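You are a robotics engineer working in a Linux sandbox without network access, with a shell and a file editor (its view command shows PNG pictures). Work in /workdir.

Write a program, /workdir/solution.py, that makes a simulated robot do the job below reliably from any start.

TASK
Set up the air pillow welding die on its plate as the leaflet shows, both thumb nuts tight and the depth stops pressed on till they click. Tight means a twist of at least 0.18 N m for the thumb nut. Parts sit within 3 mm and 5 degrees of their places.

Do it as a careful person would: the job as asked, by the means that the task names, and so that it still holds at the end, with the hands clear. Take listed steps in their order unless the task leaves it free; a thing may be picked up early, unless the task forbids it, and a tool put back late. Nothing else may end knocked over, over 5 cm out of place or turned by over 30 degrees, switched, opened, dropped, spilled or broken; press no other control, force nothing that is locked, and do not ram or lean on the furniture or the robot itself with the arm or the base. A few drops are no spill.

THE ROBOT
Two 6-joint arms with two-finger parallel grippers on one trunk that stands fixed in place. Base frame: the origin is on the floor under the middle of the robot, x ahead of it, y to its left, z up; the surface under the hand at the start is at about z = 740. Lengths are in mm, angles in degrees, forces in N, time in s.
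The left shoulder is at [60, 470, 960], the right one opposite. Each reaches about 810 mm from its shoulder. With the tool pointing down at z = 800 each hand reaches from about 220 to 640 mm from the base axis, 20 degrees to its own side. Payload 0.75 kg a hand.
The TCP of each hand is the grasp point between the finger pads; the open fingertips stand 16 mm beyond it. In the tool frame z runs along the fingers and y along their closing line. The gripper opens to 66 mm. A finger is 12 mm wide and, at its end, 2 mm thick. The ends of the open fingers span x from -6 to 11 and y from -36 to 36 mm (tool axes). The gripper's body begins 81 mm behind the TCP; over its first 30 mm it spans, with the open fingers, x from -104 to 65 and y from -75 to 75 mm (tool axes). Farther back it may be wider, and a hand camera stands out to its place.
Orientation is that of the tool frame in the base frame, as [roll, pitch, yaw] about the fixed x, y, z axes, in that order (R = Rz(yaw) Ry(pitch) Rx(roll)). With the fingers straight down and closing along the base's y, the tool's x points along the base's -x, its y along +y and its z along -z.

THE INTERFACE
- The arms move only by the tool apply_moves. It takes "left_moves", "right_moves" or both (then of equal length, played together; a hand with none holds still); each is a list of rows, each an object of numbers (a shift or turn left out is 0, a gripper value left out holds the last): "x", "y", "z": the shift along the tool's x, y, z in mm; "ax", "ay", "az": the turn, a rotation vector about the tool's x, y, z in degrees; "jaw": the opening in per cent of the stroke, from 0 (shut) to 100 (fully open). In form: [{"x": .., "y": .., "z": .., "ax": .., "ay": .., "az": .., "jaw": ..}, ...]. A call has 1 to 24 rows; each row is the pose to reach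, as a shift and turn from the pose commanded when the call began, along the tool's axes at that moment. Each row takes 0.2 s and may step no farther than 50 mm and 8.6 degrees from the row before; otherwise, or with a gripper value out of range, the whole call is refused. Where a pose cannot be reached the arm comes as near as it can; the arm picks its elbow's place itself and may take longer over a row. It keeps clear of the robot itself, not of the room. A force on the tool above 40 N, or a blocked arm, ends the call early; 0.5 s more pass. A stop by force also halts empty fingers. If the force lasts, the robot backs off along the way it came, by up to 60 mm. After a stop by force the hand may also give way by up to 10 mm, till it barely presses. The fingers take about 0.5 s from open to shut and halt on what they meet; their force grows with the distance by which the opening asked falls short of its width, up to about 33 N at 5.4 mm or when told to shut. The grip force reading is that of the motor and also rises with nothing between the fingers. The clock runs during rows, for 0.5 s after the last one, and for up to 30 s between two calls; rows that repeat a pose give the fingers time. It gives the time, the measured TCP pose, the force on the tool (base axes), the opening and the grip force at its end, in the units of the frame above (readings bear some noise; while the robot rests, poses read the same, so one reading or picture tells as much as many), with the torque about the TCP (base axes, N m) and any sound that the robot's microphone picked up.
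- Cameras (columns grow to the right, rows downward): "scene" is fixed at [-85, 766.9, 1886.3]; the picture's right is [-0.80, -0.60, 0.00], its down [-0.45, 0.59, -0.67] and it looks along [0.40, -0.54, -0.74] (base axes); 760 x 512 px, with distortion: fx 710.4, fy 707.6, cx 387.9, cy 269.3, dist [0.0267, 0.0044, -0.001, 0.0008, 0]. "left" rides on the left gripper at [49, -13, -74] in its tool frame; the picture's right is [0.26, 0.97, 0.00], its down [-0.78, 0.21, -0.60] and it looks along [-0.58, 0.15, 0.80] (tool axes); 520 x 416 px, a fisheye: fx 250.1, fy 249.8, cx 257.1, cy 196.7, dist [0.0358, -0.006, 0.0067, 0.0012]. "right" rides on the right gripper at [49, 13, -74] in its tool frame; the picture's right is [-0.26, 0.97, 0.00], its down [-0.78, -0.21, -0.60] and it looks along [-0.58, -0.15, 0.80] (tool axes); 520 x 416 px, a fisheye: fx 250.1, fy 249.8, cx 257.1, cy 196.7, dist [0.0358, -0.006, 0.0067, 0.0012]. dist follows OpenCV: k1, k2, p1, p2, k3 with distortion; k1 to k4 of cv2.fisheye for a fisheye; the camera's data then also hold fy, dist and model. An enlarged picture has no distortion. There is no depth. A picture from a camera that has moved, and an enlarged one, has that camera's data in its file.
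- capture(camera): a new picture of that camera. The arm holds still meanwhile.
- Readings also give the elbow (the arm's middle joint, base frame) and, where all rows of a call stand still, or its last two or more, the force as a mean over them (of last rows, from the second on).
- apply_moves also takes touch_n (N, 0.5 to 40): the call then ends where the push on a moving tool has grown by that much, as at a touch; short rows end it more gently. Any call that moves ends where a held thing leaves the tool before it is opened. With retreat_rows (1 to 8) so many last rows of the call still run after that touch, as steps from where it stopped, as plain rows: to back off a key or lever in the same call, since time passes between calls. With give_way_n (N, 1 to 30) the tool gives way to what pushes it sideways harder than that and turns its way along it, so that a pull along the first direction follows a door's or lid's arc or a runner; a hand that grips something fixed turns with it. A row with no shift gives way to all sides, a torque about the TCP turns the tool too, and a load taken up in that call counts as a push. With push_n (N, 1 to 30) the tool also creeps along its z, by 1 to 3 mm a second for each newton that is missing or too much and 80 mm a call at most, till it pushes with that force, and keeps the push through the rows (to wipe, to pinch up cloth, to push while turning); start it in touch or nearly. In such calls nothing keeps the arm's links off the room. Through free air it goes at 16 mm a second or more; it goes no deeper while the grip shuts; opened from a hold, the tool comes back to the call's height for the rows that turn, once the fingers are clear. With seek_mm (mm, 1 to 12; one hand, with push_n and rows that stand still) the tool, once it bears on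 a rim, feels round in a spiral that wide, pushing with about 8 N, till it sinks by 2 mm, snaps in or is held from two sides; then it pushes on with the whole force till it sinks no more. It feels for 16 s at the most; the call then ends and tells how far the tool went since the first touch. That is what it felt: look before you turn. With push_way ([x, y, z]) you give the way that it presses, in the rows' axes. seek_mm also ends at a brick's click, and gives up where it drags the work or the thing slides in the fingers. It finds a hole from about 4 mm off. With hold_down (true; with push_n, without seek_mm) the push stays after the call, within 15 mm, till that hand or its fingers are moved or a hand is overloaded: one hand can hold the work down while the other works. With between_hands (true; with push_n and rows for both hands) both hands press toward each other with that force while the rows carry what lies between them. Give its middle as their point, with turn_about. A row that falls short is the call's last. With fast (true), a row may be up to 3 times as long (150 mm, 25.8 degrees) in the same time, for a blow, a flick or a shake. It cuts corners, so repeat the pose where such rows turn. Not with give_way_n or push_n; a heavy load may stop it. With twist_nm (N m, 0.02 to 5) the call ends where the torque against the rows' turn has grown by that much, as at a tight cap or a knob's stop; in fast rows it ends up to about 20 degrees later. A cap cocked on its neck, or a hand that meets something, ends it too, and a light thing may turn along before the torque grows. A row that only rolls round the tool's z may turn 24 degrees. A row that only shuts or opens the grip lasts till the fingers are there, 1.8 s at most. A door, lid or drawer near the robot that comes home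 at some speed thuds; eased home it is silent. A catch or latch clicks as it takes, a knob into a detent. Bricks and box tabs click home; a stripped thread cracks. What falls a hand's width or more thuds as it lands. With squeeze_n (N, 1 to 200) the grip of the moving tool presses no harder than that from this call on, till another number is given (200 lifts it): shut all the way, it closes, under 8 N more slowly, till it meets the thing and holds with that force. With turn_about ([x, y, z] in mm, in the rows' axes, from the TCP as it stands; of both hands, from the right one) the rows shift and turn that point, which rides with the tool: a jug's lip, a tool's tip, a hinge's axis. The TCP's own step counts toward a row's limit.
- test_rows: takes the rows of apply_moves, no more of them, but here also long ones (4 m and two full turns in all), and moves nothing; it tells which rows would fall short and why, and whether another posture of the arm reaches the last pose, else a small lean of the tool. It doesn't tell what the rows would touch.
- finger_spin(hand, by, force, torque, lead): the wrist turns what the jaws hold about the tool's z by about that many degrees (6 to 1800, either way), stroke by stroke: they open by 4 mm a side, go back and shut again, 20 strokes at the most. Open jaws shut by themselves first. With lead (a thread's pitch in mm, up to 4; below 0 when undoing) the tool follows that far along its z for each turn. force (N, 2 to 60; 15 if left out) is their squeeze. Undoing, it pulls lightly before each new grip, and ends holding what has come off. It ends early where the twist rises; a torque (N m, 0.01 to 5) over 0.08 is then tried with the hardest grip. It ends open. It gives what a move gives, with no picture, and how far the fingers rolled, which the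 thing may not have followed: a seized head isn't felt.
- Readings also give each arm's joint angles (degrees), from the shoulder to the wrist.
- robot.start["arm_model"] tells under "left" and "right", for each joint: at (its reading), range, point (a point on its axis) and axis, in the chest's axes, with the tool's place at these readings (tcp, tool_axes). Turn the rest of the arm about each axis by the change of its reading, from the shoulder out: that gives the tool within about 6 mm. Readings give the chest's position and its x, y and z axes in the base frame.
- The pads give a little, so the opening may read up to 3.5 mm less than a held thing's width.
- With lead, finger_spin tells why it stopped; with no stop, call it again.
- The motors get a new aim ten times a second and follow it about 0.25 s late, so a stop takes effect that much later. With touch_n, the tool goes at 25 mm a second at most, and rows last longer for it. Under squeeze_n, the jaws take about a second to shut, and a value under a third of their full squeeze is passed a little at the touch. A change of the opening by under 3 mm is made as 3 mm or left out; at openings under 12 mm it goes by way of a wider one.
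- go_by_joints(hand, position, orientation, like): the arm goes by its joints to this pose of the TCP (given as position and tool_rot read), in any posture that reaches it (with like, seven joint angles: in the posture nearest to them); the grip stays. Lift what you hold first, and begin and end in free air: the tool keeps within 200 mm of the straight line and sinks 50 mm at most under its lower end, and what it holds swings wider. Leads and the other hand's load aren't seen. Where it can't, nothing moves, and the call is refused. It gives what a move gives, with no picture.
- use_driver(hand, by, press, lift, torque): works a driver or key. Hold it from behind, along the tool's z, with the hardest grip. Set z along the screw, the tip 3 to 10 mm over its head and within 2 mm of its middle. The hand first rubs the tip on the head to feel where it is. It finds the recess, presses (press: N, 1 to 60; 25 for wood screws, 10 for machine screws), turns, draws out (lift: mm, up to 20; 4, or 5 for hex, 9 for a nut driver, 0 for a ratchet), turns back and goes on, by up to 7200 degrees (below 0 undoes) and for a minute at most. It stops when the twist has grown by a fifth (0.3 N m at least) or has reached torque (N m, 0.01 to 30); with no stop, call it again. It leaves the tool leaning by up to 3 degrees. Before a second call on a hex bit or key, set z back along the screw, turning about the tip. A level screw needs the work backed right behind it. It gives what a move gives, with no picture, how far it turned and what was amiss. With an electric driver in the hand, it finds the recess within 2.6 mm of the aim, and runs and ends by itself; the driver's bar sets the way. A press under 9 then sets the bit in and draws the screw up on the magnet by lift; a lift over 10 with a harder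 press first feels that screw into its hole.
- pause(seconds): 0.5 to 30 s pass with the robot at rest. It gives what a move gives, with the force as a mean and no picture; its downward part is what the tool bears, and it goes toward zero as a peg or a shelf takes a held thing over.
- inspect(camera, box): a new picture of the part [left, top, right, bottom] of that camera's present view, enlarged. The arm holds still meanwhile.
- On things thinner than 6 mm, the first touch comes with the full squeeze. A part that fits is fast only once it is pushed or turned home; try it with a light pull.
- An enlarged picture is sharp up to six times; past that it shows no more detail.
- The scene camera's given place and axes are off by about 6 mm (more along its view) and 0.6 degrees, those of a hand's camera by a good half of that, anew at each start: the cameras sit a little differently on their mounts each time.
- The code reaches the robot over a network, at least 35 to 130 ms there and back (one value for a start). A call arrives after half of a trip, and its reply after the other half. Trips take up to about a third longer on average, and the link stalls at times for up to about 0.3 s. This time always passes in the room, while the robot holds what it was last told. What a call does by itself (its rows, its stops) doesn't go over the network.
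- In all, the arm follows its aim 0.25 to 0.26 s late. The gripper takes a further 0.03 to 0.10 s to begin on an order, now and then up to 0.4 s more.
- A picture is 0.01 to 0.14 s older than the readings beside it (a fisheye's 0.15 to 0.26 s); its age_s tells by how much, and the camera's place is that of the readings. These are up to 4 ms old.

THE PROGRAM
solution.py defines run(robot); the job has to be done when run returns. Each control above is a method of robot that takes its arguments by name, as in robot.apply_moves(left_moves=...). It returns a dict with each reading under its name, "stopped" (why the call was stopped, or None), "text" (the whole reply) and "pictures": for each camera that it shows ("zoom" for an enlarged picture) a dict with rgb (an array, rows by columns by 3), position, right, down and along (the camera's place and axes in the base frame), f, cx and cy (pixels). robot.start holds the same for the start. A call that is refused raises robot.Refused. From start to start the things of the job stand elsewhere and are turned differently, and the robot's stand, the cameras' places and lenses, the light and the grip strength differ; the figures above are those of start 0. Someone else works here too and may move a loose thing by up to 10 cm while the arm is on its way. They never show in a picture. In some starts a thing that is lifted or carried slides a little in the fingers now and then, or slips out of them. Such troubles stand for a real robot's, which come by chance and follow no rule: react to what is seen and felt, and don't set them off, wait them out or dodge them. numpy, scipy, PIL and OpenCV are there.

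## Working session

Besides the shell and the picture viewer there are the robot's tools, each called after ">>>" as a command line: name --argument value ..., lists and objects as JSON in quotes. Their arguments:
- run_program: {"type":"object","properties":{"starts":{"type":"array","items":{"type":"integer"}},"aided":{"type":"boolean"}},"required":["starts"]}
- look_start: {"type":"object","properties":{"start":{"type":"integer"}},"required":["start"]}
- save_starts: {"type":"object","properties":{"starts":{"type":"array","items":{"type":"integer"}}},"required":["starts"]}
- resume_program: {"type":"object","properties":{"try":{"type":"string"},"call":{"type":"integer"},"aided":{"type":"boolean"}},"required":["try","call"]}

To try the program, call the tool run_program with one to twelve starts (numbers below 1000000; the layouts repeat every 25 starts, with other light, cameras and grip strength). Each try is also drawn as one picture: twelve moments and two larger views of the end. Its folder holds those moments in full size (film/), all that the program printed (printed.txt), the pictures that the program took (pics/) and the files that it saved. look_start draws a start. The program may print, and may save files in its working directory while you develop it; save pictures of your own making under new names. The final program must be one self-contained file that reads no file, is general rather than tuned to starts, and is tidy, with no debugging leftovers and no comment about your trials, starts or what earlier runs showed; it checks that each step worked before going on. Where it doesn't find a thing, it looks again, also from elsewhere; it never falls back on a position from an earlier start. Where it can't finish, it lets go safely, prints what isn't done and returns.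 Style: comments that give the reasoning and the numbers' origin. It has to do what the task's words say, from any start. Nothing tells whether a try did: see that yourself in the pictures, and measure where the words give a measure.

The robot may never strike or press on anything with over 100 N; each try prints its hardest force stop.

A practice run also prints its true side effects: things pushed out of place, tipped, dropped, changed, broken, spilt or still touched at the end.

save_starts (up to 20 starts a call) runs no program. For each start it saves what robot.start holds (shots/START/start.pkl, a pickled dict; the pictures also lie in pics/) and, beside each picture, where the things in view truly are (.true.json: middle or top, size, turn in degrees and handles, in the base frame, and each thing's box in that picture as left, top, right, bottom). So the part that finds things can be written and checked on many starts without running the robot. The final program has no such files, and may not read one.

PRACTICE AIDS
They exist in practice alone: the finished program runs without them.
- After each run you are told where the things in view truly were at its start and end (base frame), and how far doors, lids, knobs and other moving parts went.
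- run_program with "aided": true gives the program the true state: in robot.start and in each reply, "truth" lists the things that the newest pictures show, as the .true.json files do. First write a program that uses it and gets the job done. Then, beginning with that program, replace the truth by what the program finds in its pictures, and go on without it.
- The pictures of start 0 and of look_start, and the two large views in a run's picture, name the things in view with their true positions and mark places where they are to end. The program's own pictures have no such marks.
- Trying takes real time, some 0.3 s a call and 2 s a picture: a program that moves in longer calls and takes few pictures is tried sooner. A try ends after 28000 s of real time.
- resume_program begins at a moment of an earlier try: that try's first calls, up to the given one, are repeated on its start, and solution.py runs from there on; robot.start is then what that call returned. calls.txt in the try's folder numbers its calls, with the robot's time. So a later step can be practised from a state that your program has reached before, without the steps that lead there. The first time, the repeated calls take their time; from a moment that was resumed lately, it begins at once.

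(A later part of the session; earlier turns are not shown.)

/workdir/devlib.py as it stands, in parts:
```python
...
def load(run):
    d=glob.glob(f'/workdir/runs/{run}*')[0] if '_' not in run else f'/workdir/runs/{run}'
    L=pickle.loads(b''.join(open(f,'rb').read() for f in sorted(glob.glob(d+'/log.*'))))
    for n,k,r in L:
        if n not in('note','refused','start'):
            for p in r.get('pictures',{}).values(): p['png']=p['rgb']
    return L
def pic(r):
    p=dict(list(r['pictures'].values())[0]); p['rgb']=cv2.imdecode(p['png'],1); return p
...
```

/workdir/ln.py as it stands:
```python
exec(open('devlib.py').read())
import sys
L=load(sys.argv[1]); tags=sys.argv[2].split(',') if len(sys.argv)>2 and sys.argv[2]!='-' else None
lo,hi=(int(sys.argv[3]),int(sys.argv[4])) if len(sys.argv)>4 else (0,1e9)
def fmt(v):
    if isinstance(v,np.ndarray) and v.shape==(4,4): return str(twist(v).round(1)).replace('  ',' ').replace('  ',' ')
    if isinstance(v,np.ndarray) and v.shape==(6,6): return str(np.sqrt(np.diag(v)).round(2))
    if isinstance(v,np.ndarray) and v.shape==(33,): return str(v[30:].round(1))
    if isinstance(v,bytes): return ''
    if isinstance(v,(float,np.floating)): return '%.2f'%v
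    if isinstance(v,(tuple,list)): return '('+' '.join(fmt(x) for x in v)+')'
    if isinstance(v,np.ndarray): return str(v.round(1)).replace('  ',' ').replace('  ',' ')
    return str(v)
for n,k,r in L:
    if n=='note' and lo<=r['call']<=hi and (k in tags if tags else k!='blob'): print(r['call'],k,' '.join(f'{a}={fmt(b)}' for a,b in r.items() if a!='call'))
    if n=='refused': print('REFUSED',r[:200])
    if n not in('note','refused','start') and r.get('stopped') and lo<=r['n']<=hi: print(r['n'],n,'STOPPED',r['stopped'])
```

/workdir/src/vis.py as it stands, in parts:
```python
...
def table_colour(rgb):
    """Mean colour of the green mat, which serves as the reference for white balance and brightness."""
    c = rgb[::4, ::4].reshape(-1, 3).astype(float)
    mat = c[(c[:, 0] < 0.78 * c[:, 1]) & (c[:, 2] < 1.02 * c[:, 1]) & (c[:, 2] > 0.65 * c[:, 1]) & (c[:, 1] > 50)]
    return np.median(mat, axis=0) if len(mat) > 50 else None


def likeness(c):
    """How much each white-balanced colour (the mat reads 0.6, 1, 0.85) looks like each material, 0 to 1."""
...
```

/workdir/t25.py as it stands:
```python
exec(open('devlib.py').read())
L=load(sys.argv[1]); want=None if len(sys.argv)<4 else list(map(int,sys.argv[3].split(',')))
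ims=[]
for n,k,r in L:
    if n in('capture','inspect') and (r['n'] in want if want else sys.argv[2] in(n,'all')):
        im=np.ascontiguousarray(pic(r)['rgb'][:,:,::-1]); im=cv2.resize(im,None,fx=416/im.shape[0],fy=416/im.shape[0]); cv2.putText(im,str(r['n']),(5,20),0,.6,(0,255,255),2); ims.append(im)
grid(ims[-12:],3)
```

View /workdir/pics/b.png

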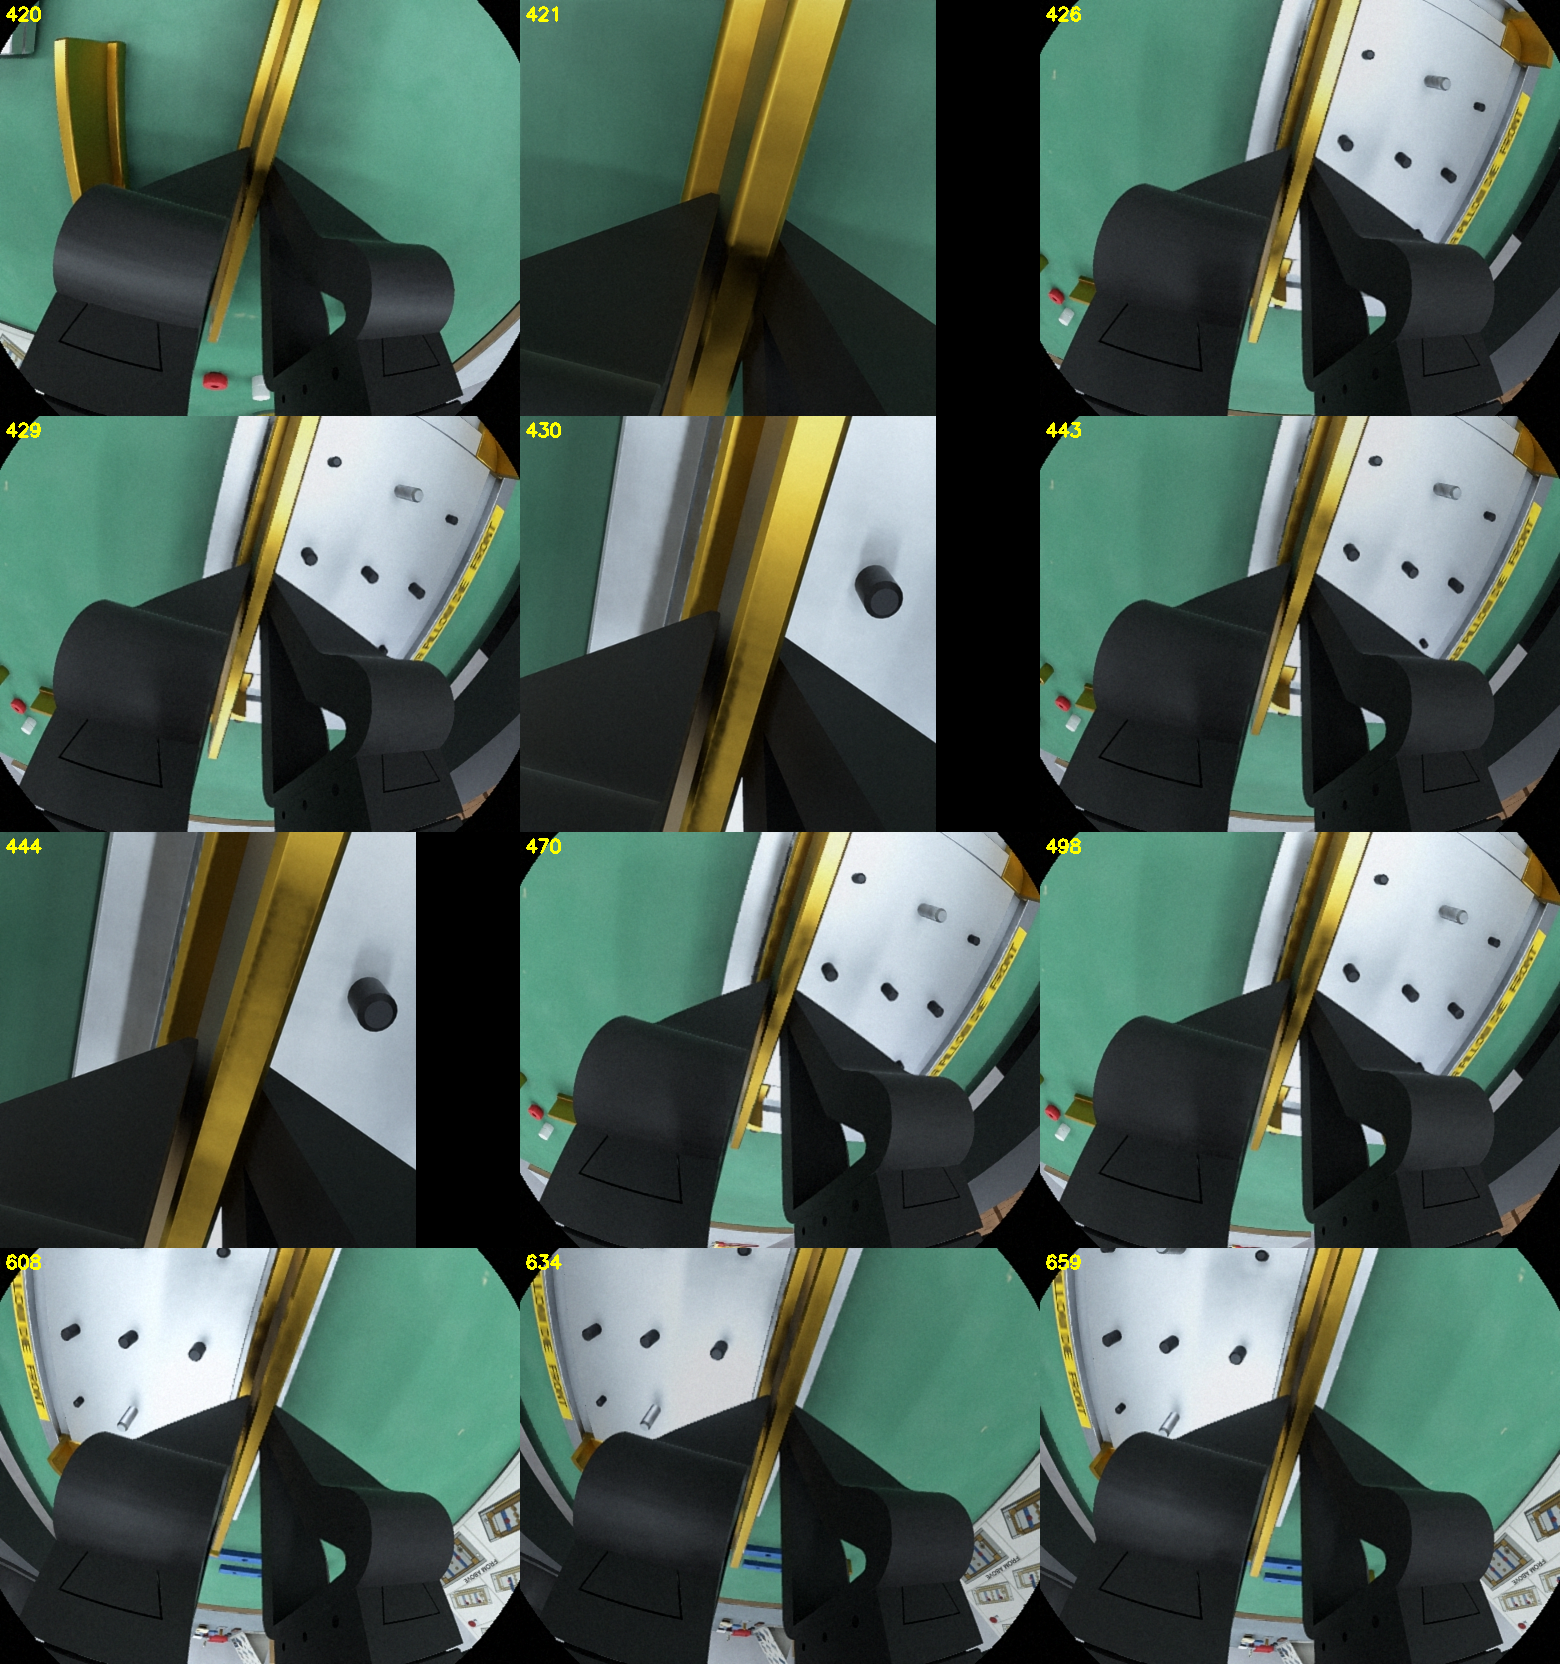

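View /workdir/pics/a.png

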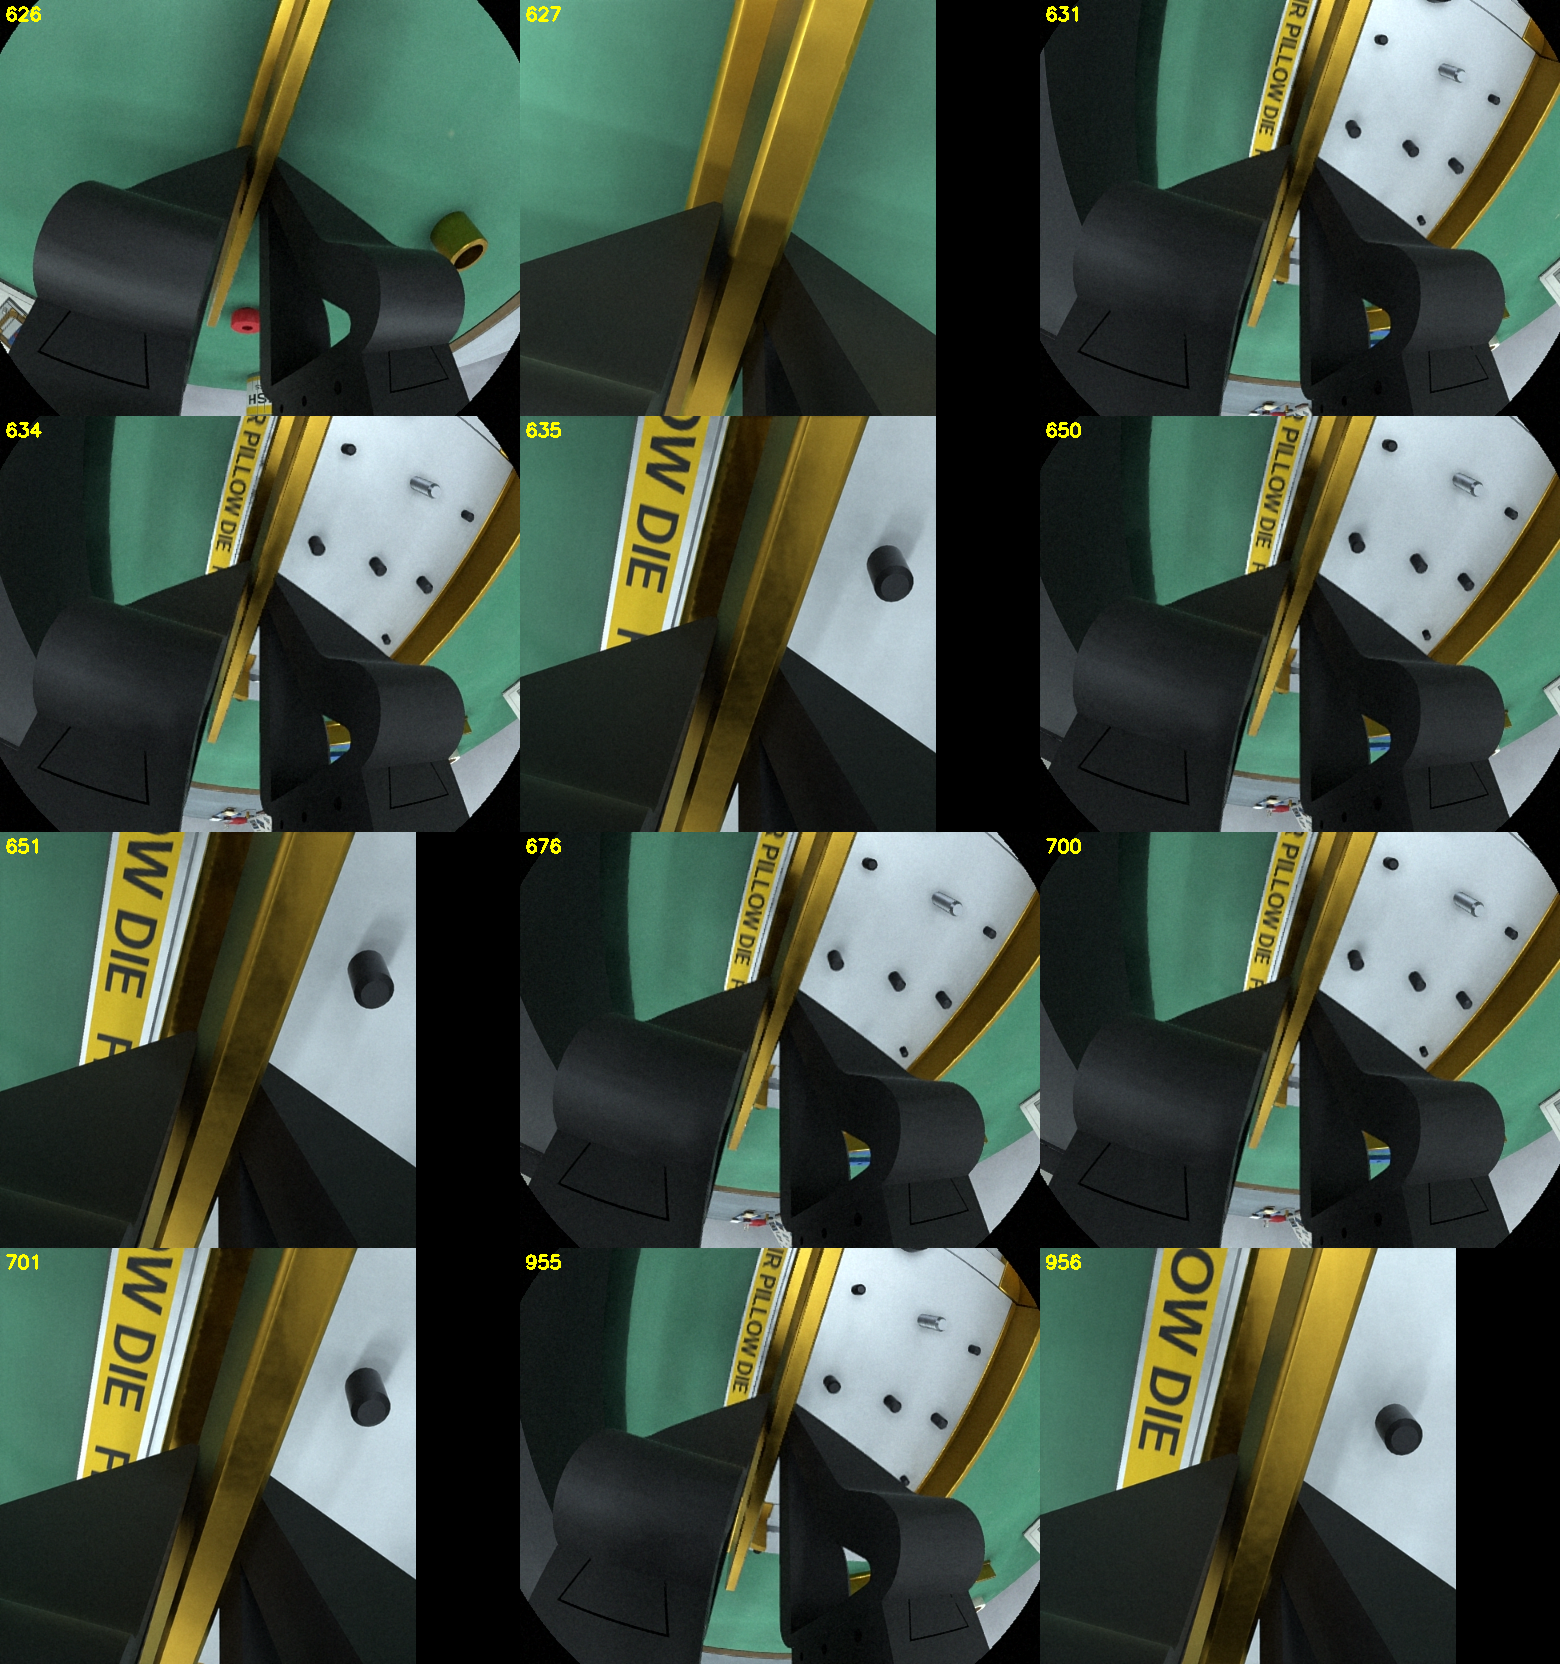

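```bash
cd /workdir; cat > t42.py <<'E'
exec(open('devlib.py').read())
from collections import Counter
C=Counter()
for d in sorted(glob.glob('runs/'+sys.argv[1]+'*')):
    L=load(d.split('/')[1]); cur=None; lastcap=None; out=[]
    for n,k,r in L:
        if n=='capture': lastcap=r
        if n=='note' and k=='plan':
            if cur and cur[0] in sys.argv[2].split(','): print(d[-2:],*cur[1:])
            cur=[r['kind'],r['call'],r['kind'],r['hand'][0],r['tilt']]
        if n=='note' and k=='load' and cur[0] in('long','short'):
            p=pic(lastcap); rgb=p['rgb'].astype(float); m=table_colour(p['rgb'])
            br=likeness(rgb*(np.array([.6,1,.85])/m))['brass']
            # end of the blade in the slit
            u=lambda v: (262-(v-170)*0.29) if cur[3]=='l' else (514-262+(v-170)*0.29)
            prof=np.array([br[v,int(u(v))-3:int(u(v))+4].mean() for v in range(200,410)])
            e=200+np.argmax(np.convolve(prof,np.ones(4)/4,'same')<0.12)
            cur.append(f"| {lastcap['n']} e={e} z={r['d'][2]:.1f} p={r['d'][4]:.1f} s={r['share']:.2f}")
        elif n=='note' and k=='load': cur.append(f"| z={r['d'][2]:.1f} s={r['share']:.2f}")
        if n=='note' and k=='lower': cur.append(f"H{r['high']:.1f}")
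E
python t42.py 039 long,short
```

```text
26 411 long l -8 | 431 e=200 z=-0.0 p=-0.1 s=0.67 | 440 e=200 z=0.0 p=0.3 s=0.80 H-4.1 H-0.1
26 455 long l 0 | 470 e=210 z=-0.0 p=-0.0 s=0.80 | 478 e=211 z=-0.1 p=-0.8 s=0.68 H-1.1 H4.7
26 491 short r -32 | 503 e=293 z=-0.0 p=0.1 s=0.75
26 515 short l -32 | 529 e=200 z=-0.0 p=0.1 s=0.73 | 539 e=200 z=-0.0 p=-0.3 s=0.82 H-1.6 H-0.0
26 554 short r 8 | 572 e=258 z=-0.0 p=0.3 s=0.85
26 645 short r 90
26 684 short r -63
26 723 short r 0 | 734 e=273 z=0.1 p=-0.1 s=0.83 | 742 e=268 z=0.0 p=0.1 s=0.88 H-0.1 H2.4
30 60 short r 0 | 71 e=200 z=0.0 p=-0.2 s=0.73
30 430 long l -8 | 444 e=334 z=-0.0 p=-0.0 s=0.63 | 453 e=303 z=0.0 p=0.4 s=0.62 H-0.0 H0.5
30 467 long l 0 | 480 e=316 z=-0.0 p=0.1 s=0.70 | 488 e=316 z=0.0 p=2.0 s=0.79 H-1.2 H0.4
30 505 short r -32 | 519 e=200 z=-0.1 p=-0.1 s=0.78
30 531 short l -32 | 545 e=290 z=-0.0 p=0.1 s=0.73 | 555 e=304 z=-0.0 p=0.0 s=0.90 H-0.7 H-0.4
30 572 short r 0 | 588 e=200 z=0.0 p=-0.0 s=0.79 | 596 e=215 z=-0.0 p=0.1 s=0.74 H-0.9 H0.5
33 408 long l -8 | 420 e=344 z=-0.0 p=0.2 s=0.62 | 429 e=344 z=-5.9 p=0.6 s=0.57 H2.9 H10.3 | 443 e=320 z=0.1 p=2.1 s=0.78 H1.2 H15.9 | 470 e=318 z=0.1 p=1.3 s=0.65 H0.9 H15.7 | 498 e=319 z=0.1 p=2.6 s=0.39 H0.4 H14.9
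33 589 long l 8 | 600 e=285 z=-2.9 p=0.4 s=0.72 | 608 e=286 z=0.1 p=1.5 s=0.80 H3.4 H13.8 | 634 e=320 z=0.0 p=-1.9 s=0.73 H-2.7 H13.3 | 659 e=330 z=0.1 p=-3.3 s=0.66 H0.8 H4.5
33 757 long l -11
33 841 long l 8 | 852 e=286 z=0.0 p=0.0 s=0.73 | 860 e=289 z=0.0 p=1.4 s=0.85 H-0.9 H-1.3
33 877 long l -63
33 920 long l 0 | 933 e=326 z=0.0 p=-0.3 s=0.78 | 941 e=326 z=0.0 p=0.2 s=0.70 H-1.3 H0.5
33 958 short r -32 | 970 e=286 z=0.0 p=0.1 s=0.74
33 982 short l -32 | 996 e=295 z=0.0 p=0.1 s=0.80 | 1006 e=309 z=0.0 p=0.4 s=0.84 H-0.5 H0.1
33 1020 short r 24 | 1036 e=238 z=-0.0 p=0.4 s=0.88 | 1044 e=235 z=-0.0 p=-0.1 s=0.87 H-1.9 H1.2
34 427 long l -8 | 445 e=344 z=-0.0 p=0.3 s=0.63 | 454 e=344 z=0.1 p=0.4 s=0.70 H-4.0 H-0.2
34 471 long l 0 | 486 e=321 z=-0.1 p=0.4 s=0.60 | 494 e=322 z=0.0 p=0.4 s=0.80 H-0.7 H-0.5
34 508 short r -32 | 522 e=220 z=0.0 p=0.0 s=0.84
34 534 short l -32 | 556 e=293 z=0.1 p=-0.1 s=0.79 | 566 e=309 z=0.0 p=0.2 s=0.86 H-1.7 H-0.2
34 585 short r 16 | 597 e=228 z=-0.0 p=0.4 s=0.80 | 605 e=231 z=-0.0 p=0.1 s=0.76 H-1.1 H0.2
37 495 long l -8 | 507 e=343 z=-0.0 p=-0.1 s=0.63 | 516 e=343 z=0.1 p=0.4 s=0.75 H-0.0 H-0.3
37 532 long l 0 | 543 e=315 z=-0.0 p=0.1 s=0.73
37 615 long l 0 | 626 e=326 z=0.0 p=-0.3 s=0.67 | 634 e=327 z=0.1 p=2.7 s=0.75 H0.2 H5.5 | 650 e=316 z=0.1 p=3.4 s=0.78 H0.4 H5.5 | 676 e=312 z=0.0 p=4.1 s=0.75 H1.6 H5.6 | 700 e=303 z=0.0 p=4.7 s=0.76 H-0.3 H5.5
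37 781 long l 8 | 792 e=271 z=0.0 p=0.2 s=0.70 | 801 e=282 z=0.0 p=1.7 s=0.78 H-0.0 H5.5 | 811 e=271 z=0.0 p=3.5 s=0.78 H0.4 H5.6 | 827 e=262 z=0.0 p=3.6 s=0.80 H1.8 H5.5 | 855 e=267 z=0.0 p=4.5 s=0.82 H1.8 H5.6
37 932 long l -8 | 947 e=345 z=-0.0 p=-0.1 s=0.62 | 955 e=345 z=0.1 p=1.4 s=0.64 H-0.1 H0.2
37 972 short r 38 | 985 e=204 z=-0.3 p=-0.1 s=0.79
37 1052 short r -24 | 1065 e=200 z=-0.0 p=-0.1 s=0.75
37 1075 short l 44 | 1093 e=200 z=0.1 p=0.5 s=0.67 | 1103 e=200 z=0.0 p=0.0 s=0.59 H-2.3 H0.0
37 1118 short r -90
37 1160 short r 63
37 1198 short r 0 | 1211 e=200 z=0.0 p=-0.4 s=0.79 | 1219 e=203 z=0.0 p=-0.2 s=0.77 H-0.1 H-0.4
38 60 short r 0 | 71 e=279 z=0.2 p=-0.5 s=0.77
38 464 long l -8 | 476 e=220 z=0.0 p=0.2 s=0.72 | 485 e=210 z=0.0 p=-0.5 s=0.80 H-1.3 H-2.4
38 502 long l 0 | 513 e=221 z=0.0 p=-0.0 s=0.64 | 521 e=221 z=0.0 p=-0.4 s=0.73 H-1.8 H-1.8
38 540 short r -32 | 552 e=298 z=0.1 p=0.0 s=0.75
38 564 short l -32 | 576 e=215 z=0.0 p=-0.0 s=0.60 | 586 e=214 z=0.1 p=0.6 s=0.86 H-1.5 H0.0
38 603 short r 0 | 615 e=278 z=0.1 p=-0.1 s=0.82
38 687 short r 0 | 698 e=279 z=0.2 p=-0.1 s=0.77 | 707 e=280 z=0.1 p=0.2 s=0.80 H-1.3 H-0.2
39 408 long l -8 | 420 e=337 z=0.0 p=0.1 s=0.68 | 429 e=299 z=-8.8 p=1.2 s=0.45 H1.1 H-3.4
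39 455 long l 0 | 468 e=317 z=-0.1 p=0.4 s=0.67 | 476 e=317 z=0.1 p=0.3 s=0.79 H-0.6 H2.3
39 490 short r -32 | 502 e=206 z=0.1 p=0.1 s=0.84
39 514 short l -32 | 528 e=284 z=0.0 p=0.1 s=0.77 | 538 e=301 z=0.0 p=1.1 s=0.88 H-0.3 H0.1
39 554 short r -32 | 566 e=203 z=0.0 p=0.1 s=0.86 | 577 e=211 z=0.1 p=0.5 s=0.91 H-1.3 H-0.1
40 394 long l -8 | 406 e=324 z=0.0 p=0.0 s=0.82 | 415 e=287 z=0.0 p=0.3 s=0.85 H-1.7 H-0.9
40 432 long l 0 | 447 e=286 z=-0.0 p=0.1 s=0.71 | 455 e=294 z=0.0 p=0.4 s=0.85 H-0.6 H-0.2
40 473 short r -32 | 485 e=284 z=-0.0 p=-0.1 s=0.90
40 497 short l 32 | 511 e=200 z=0.0 p=0.2 s=0.91 | 521 e=200 z=-0.0 p=-0.5 s=0.78 H-1.3 H-0.4
40 540 short r 8 | 552 e=242 z=-0.0 p=0.0 s=0.82 | 560 e=242 z=-0.0 p=0.5 s=0.84 H-1.3 H0.9
41 60 short r 0 | 71 e=275 z=0.1 p=-0.1 s=0.86
41 453 long l -8 | 467 e=223 z=0.0 p=0.1 s=0.62 | 476 e=222 z=0.0 p=0.9 s=0.71 H-3.1 H0.8
41 495 long l 0 | 506 e=225 z=-0.1 p=-0.1 s=0.62 | 514 e=238 z=0.0 p=-0.6 s=0.81 H-0.9 H1.9
41 533 short r -32 | 545 e=295 z=-0.1 p=-0.0 s=0.82
41 558 short l -32 | 574 e=221 z=0.0 p=0.1 s=0.69 | 584 e=218 z=0.1 p=1.1 s=0.85 H-0.9 H0.1
41 599 short r 0 | 615 e=278 z=0.0 p=-0.2 s=0.81 | 624 e=279 z=0.0 p=0.2 s=0.85 H-1.6 H0.1
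42 489 long l -8 | 505 e=347 z=-0.1 p=0.4 s=0.65 | 514 e=348 z=0.1 p=0.4 s=0.72 H-4.8 H1.5
42 527 long l 0 | 538 e=332 z=0.0 p=0.1 s=0.68 | 546 e=333 z=0.0 p=2.0 s=0.72 H-0.5 H1.3
42 568 short r 32 | 580 e=219 z=-0.0 p=0.5 s=0.89
42 590 short l -32 | 606 e=306 z=-0.0 p=0.0 s=0.72
42 676 short r 90
42 718 short r -63
42 758 short r -32 | 771 e=290 z=0.1 p=0.0 s=0.79
42 782 short l -32 | 798 e=306 z=0.0 p=0.1 s=0.78 | 808 e=314 z=0.0 p=0.4 s=0.87 H-1.3 H-0.5
42 821 short r 0 | 833 e=276 z=0.0 p=0.2 s=0.74 | 841 e=276 z=0.0 p=-0.2 s=0.83 H-1.0 H-1.3
43 397 long l -8 | 415 e=242 z=-0.1 p=-0.2 s=0.61 | 424 e=240 z=0.0 p=2.5 s=0.58 H-4.1 H1.4
43 441 long l 0 | 458 e=240 z=-0.0 p=0.1 s=0.75 | 466 e=242 z=0.0 p=-1.0 s=0.77 H0.1 H1.9
43 478 short r -32 | 490 e=293 z=-0.1 p=-0.1 s=0.84
43 502 short l -32 | 518 e=235 z=0.0 p=-0.2 s=0.72 | 528 e=228 z=-0.0 p=1.0 s=0.79 H-2.2 H-0.2
43 543 short r 24 | 563 e=210 z=-0.0 p=0.2 s=0.89 | 571 e=210 z=0.0 p=-0.1 s=0.85 H-0.7 H1.0
44 501 long l -8 | 513 e=200 z=-0.0 p=0.1 s=0.62 | 522 e=200 z=0.0 p=0.6 s=0.69 H-0.8 H0.0
44 539 long l 0 | 552 e=200 z=0.0 p=0.0 s=0.48 | 560 e=200 z=0.0 p=-0.1 s=0.85 H-0.5 H0.9
44 574 short r -32 | 588 e=211 z=-0.1 p=-0.2 s=0.91
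44 600 short l -32 | 614 e=200 z=0.0 p=-0.0 s=0.67 | 624 e=200 z=-0.0 p=0.6 s=0.78 H0.1 H-0.3
44 636 short r -24 | 658 e=200 z=-0.0 p=0.1 s=0.85 | 668 e=200 z=-0.0 p=0.3 s=0.88 H0.2 H2.6
```

```bash
cd /workdir; python t42.py 039 nut | cut -c1-150; python ln.py 039_start34 spot,trouble,plan,grasp,shut,load,lined,lower,seat 900 960 | grep -v "REFUSED" | cut -c1-200 | tail -14;  python - <<'E'
exec(open('devlib.py').read())
L=load('039_start34'); print([(r['n'],n[0],k['camera'][0]) for n,k,r in L if n in('capture','inspect') and 905<=r['n']<=955])
E
```

```text
26 980 nut l -16 | z=0.1 s=0.61 | z=-0.2 s=0.56 H0.4
26 1070 nut r 24 | z=-0.1 s=0.71 | z=-2.7 s=0.72 H0.1
33 1278 nut r 24 | z=-1.3 s=0.61 | z=-0.4 s=0.67 H2.0
33 1377 nut l 32 | z=-0.9 s=0.87 | z=-0.2 s=0.83 H0.1
34 831 nut l -8
34 905 nut l -8 | z=-5.1 s=0.67 | z=1.1 s=0.36 H-0.9
34 1022 nut l 89
34 1059 nut r -8 | z=0.0 s=0.55 | z=-1.3 s=0.57 H0.2
34 1159 nut l 50 | z=0.1 s=0.46
34 1181 nut l 8 | z=-0.0 s=0.63 | z=-0.2 s=0.64 H-0.4
37 1442 nut l 24 | z=0.6 s=0.64 | z=0.2 s=0.70 H0.7
37 1535 nut r 24
37 1606 nut r -8 | z=-0.3 s=0.53 | z=-0.8 s=0.47 H1.6
38 1027 nut l -16 | z=0.5 s=0.61 | z=1.0 s=0.51 H-0.8
38 1124 nut r 24 | z=0.4 s=0.70 | z=0.1 s=0.72 H-0.4
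39 884 nut r 8 | z=0.1 s=0.64 | z=-0.3 s=0.65 H-0.4
39 975 nut l 16 | z=-0.2 s=0.63 | z=-0.4 s=0.65 H1.2
40 787 nut l -16 | z=0.2 s=0.54 | z=0.7 s=0.51 H-0.2
40 883 nut r 32 | z=-1.1 s=0.71 | z=-0.1 s=0.79 H1.3
41 840 nut l 32 | z=-0.6 s=0.75 | z=-0.1 s=0.79 H1.0
41 940 nut r 32 | z=-0.2 s=0.71 | z=0.0 s=0.69 H-0.2
42 1171 nut r 32 | z=-0.6 s=0.78 | z=-1.7 s=0.77 H0.6
42 1265 nut l 38 | z=-0.4 s=0.88 | z=-0.1 s=0.81 H0.8
43 796 nut r 24 | z=-0.0 s=0.64 | z=-0.1 s=0.75 H0.6
43 885 nut l 32 | z=-0.7 s=0.71 | z=-0.1 s=0.82 H0.8
44 956 nut l -8 | z=0.1 s=0.54 | z=-1.4 s=0.57 H1.0
44 1048 nut r 38 | z=-1.3 s=0.83 | z=0.1 s=0.81 H0.3
905 plan kind=nut cost=0.54 hand=left tilt=-8 skew=0 T=[536.7 295.9 740.8 0. 0. 175.2] end=[360.6 55.5 768. 0. 0. -39.5]
908 spot kind=nut T0=[536.7 295.9 740.8 -0. 0. -4.8] T=[536.6 295.9 740.8 -0. 0. -2.7] share=1.00 count=47
922 grasp miss=(1.22 -0.42) T=[536.6 295.9 740.8 -0. 0. -2.7] tip=[ 535.7 296.7 743.9 -3.8 -171.7 -0.4]
923 shut width=24.30 held=[ -1.4 -0. 2.9 -0.2 171.7 0.2] tip=[ 535.2 296.5 743.5 -3.7 -171.6 -0.4]
925 load kind=nut d=[ 2.6 1.2 -5.1 -0.5 0.3 0.2] share=0.67 count=171 cov=[0.23 0.16 0.5  0.66 0.63 2.65] width=24.30
933 load kind=nut d=[-0.4 -0.1 1.1 0.3 -0.5 -0. ] share=0.36 count=100 cov=[0.32 0.19 0.82 0.88 1.27 1.46] width=24.30
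935 lined d=[-1. -0.2 0.2 -0.2 0.1 -0.1]
936 lower kind=nut p=[ 0.3 0.7 6.1 -0.1 -0.2 0. ] high=-0.92 force=(-6.70 9.80 2.70)
944 seat kind=nut error=[-1.3 -3.1 -0.5 0.3 -0.5 -0.1] share=0.04 count=10
948 seat kind=nut error=[-0.3 0.6 -0.2 -0.1 -0.1 -0. ] share=0.04 count=8
952 seat kind=nut error=[-2. -1.4 -0.5 0.3 -0.5 -0. ] share=0.07 count=16
952 trouble text=a nut does not sit in its place
[(905, 'c', 'l'), (908, 'c', 'l'), (924, 'c', 'l'), (925, 'i', 'l'), (929, 'c', 'l'), (932, 'c', 'l'), (933, 'i', 'l'), (943, 'c', 'l'), (944, 'i', 'l'), (947, 'c', 'l'), (948, 'i', 'l'), (951, 'c', 'l'), (952, 'i', 'l')]
```

```bash
cd /workdir; python t42.py 039 corner,ring,button,bar,stop,nut | awk '/z=-[2-9]|z=[2-9]|z=-1[0-9]/ || /H.*H/ || /s=0\.[0-4]/' | cut -c1-170; python t42.py 039 corner,ring,button,bar,stop,nut | wc -l; python t25.py 039_start34 all 924,925,932,933,943,944
```

```text
26 1070 nut r 24 | z=-0.1 s=0.71 | z=-2.7 s=0.72 H0.1
34 905 nut l -8 | z=-5.1 s=0.67 | z=1.1 s=0.36 H-0.9
34 1159 nut l 50 | z=0.1 s=0.46
37 1363 bar r -8 | z=-0.6 s=0.91 | z=0.5 s=0.80 H22.5 | z=1.0 s=0.70 H0.9
37 1606 nut r -8 | z=-0.3 s=0.53 | z=-0.8 s=0.47 H1.6
38 346 corner l 0 | z=0.4 s=0.78 | z=-6.2 s=0.78 H-1.2
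38 798 ring l -24 | z=0.8 s=0.68 | z=2.7 s=0.72 H-0.4
38 867 button l 24 | z=1.1 s=0.48 | z=0.3 s=0.63 H10.0 | z=0.4 s=0.64 H-0.7
40 746 bar r 0 | z=0.2 s=0.95 | z=0.0 s=0.85 H7.0 | z=0.1 s=0.84 H0.4
42 290 corner l 0 | z=0.1 s=0.70 | z=-2.2 s=0.93 H0.1
42 1121 bar r 0 | z=0.1 s=0.94 | z=0.2 s=0.83 H20.4 | z=0.8 s=0.81 H0.7
170
```

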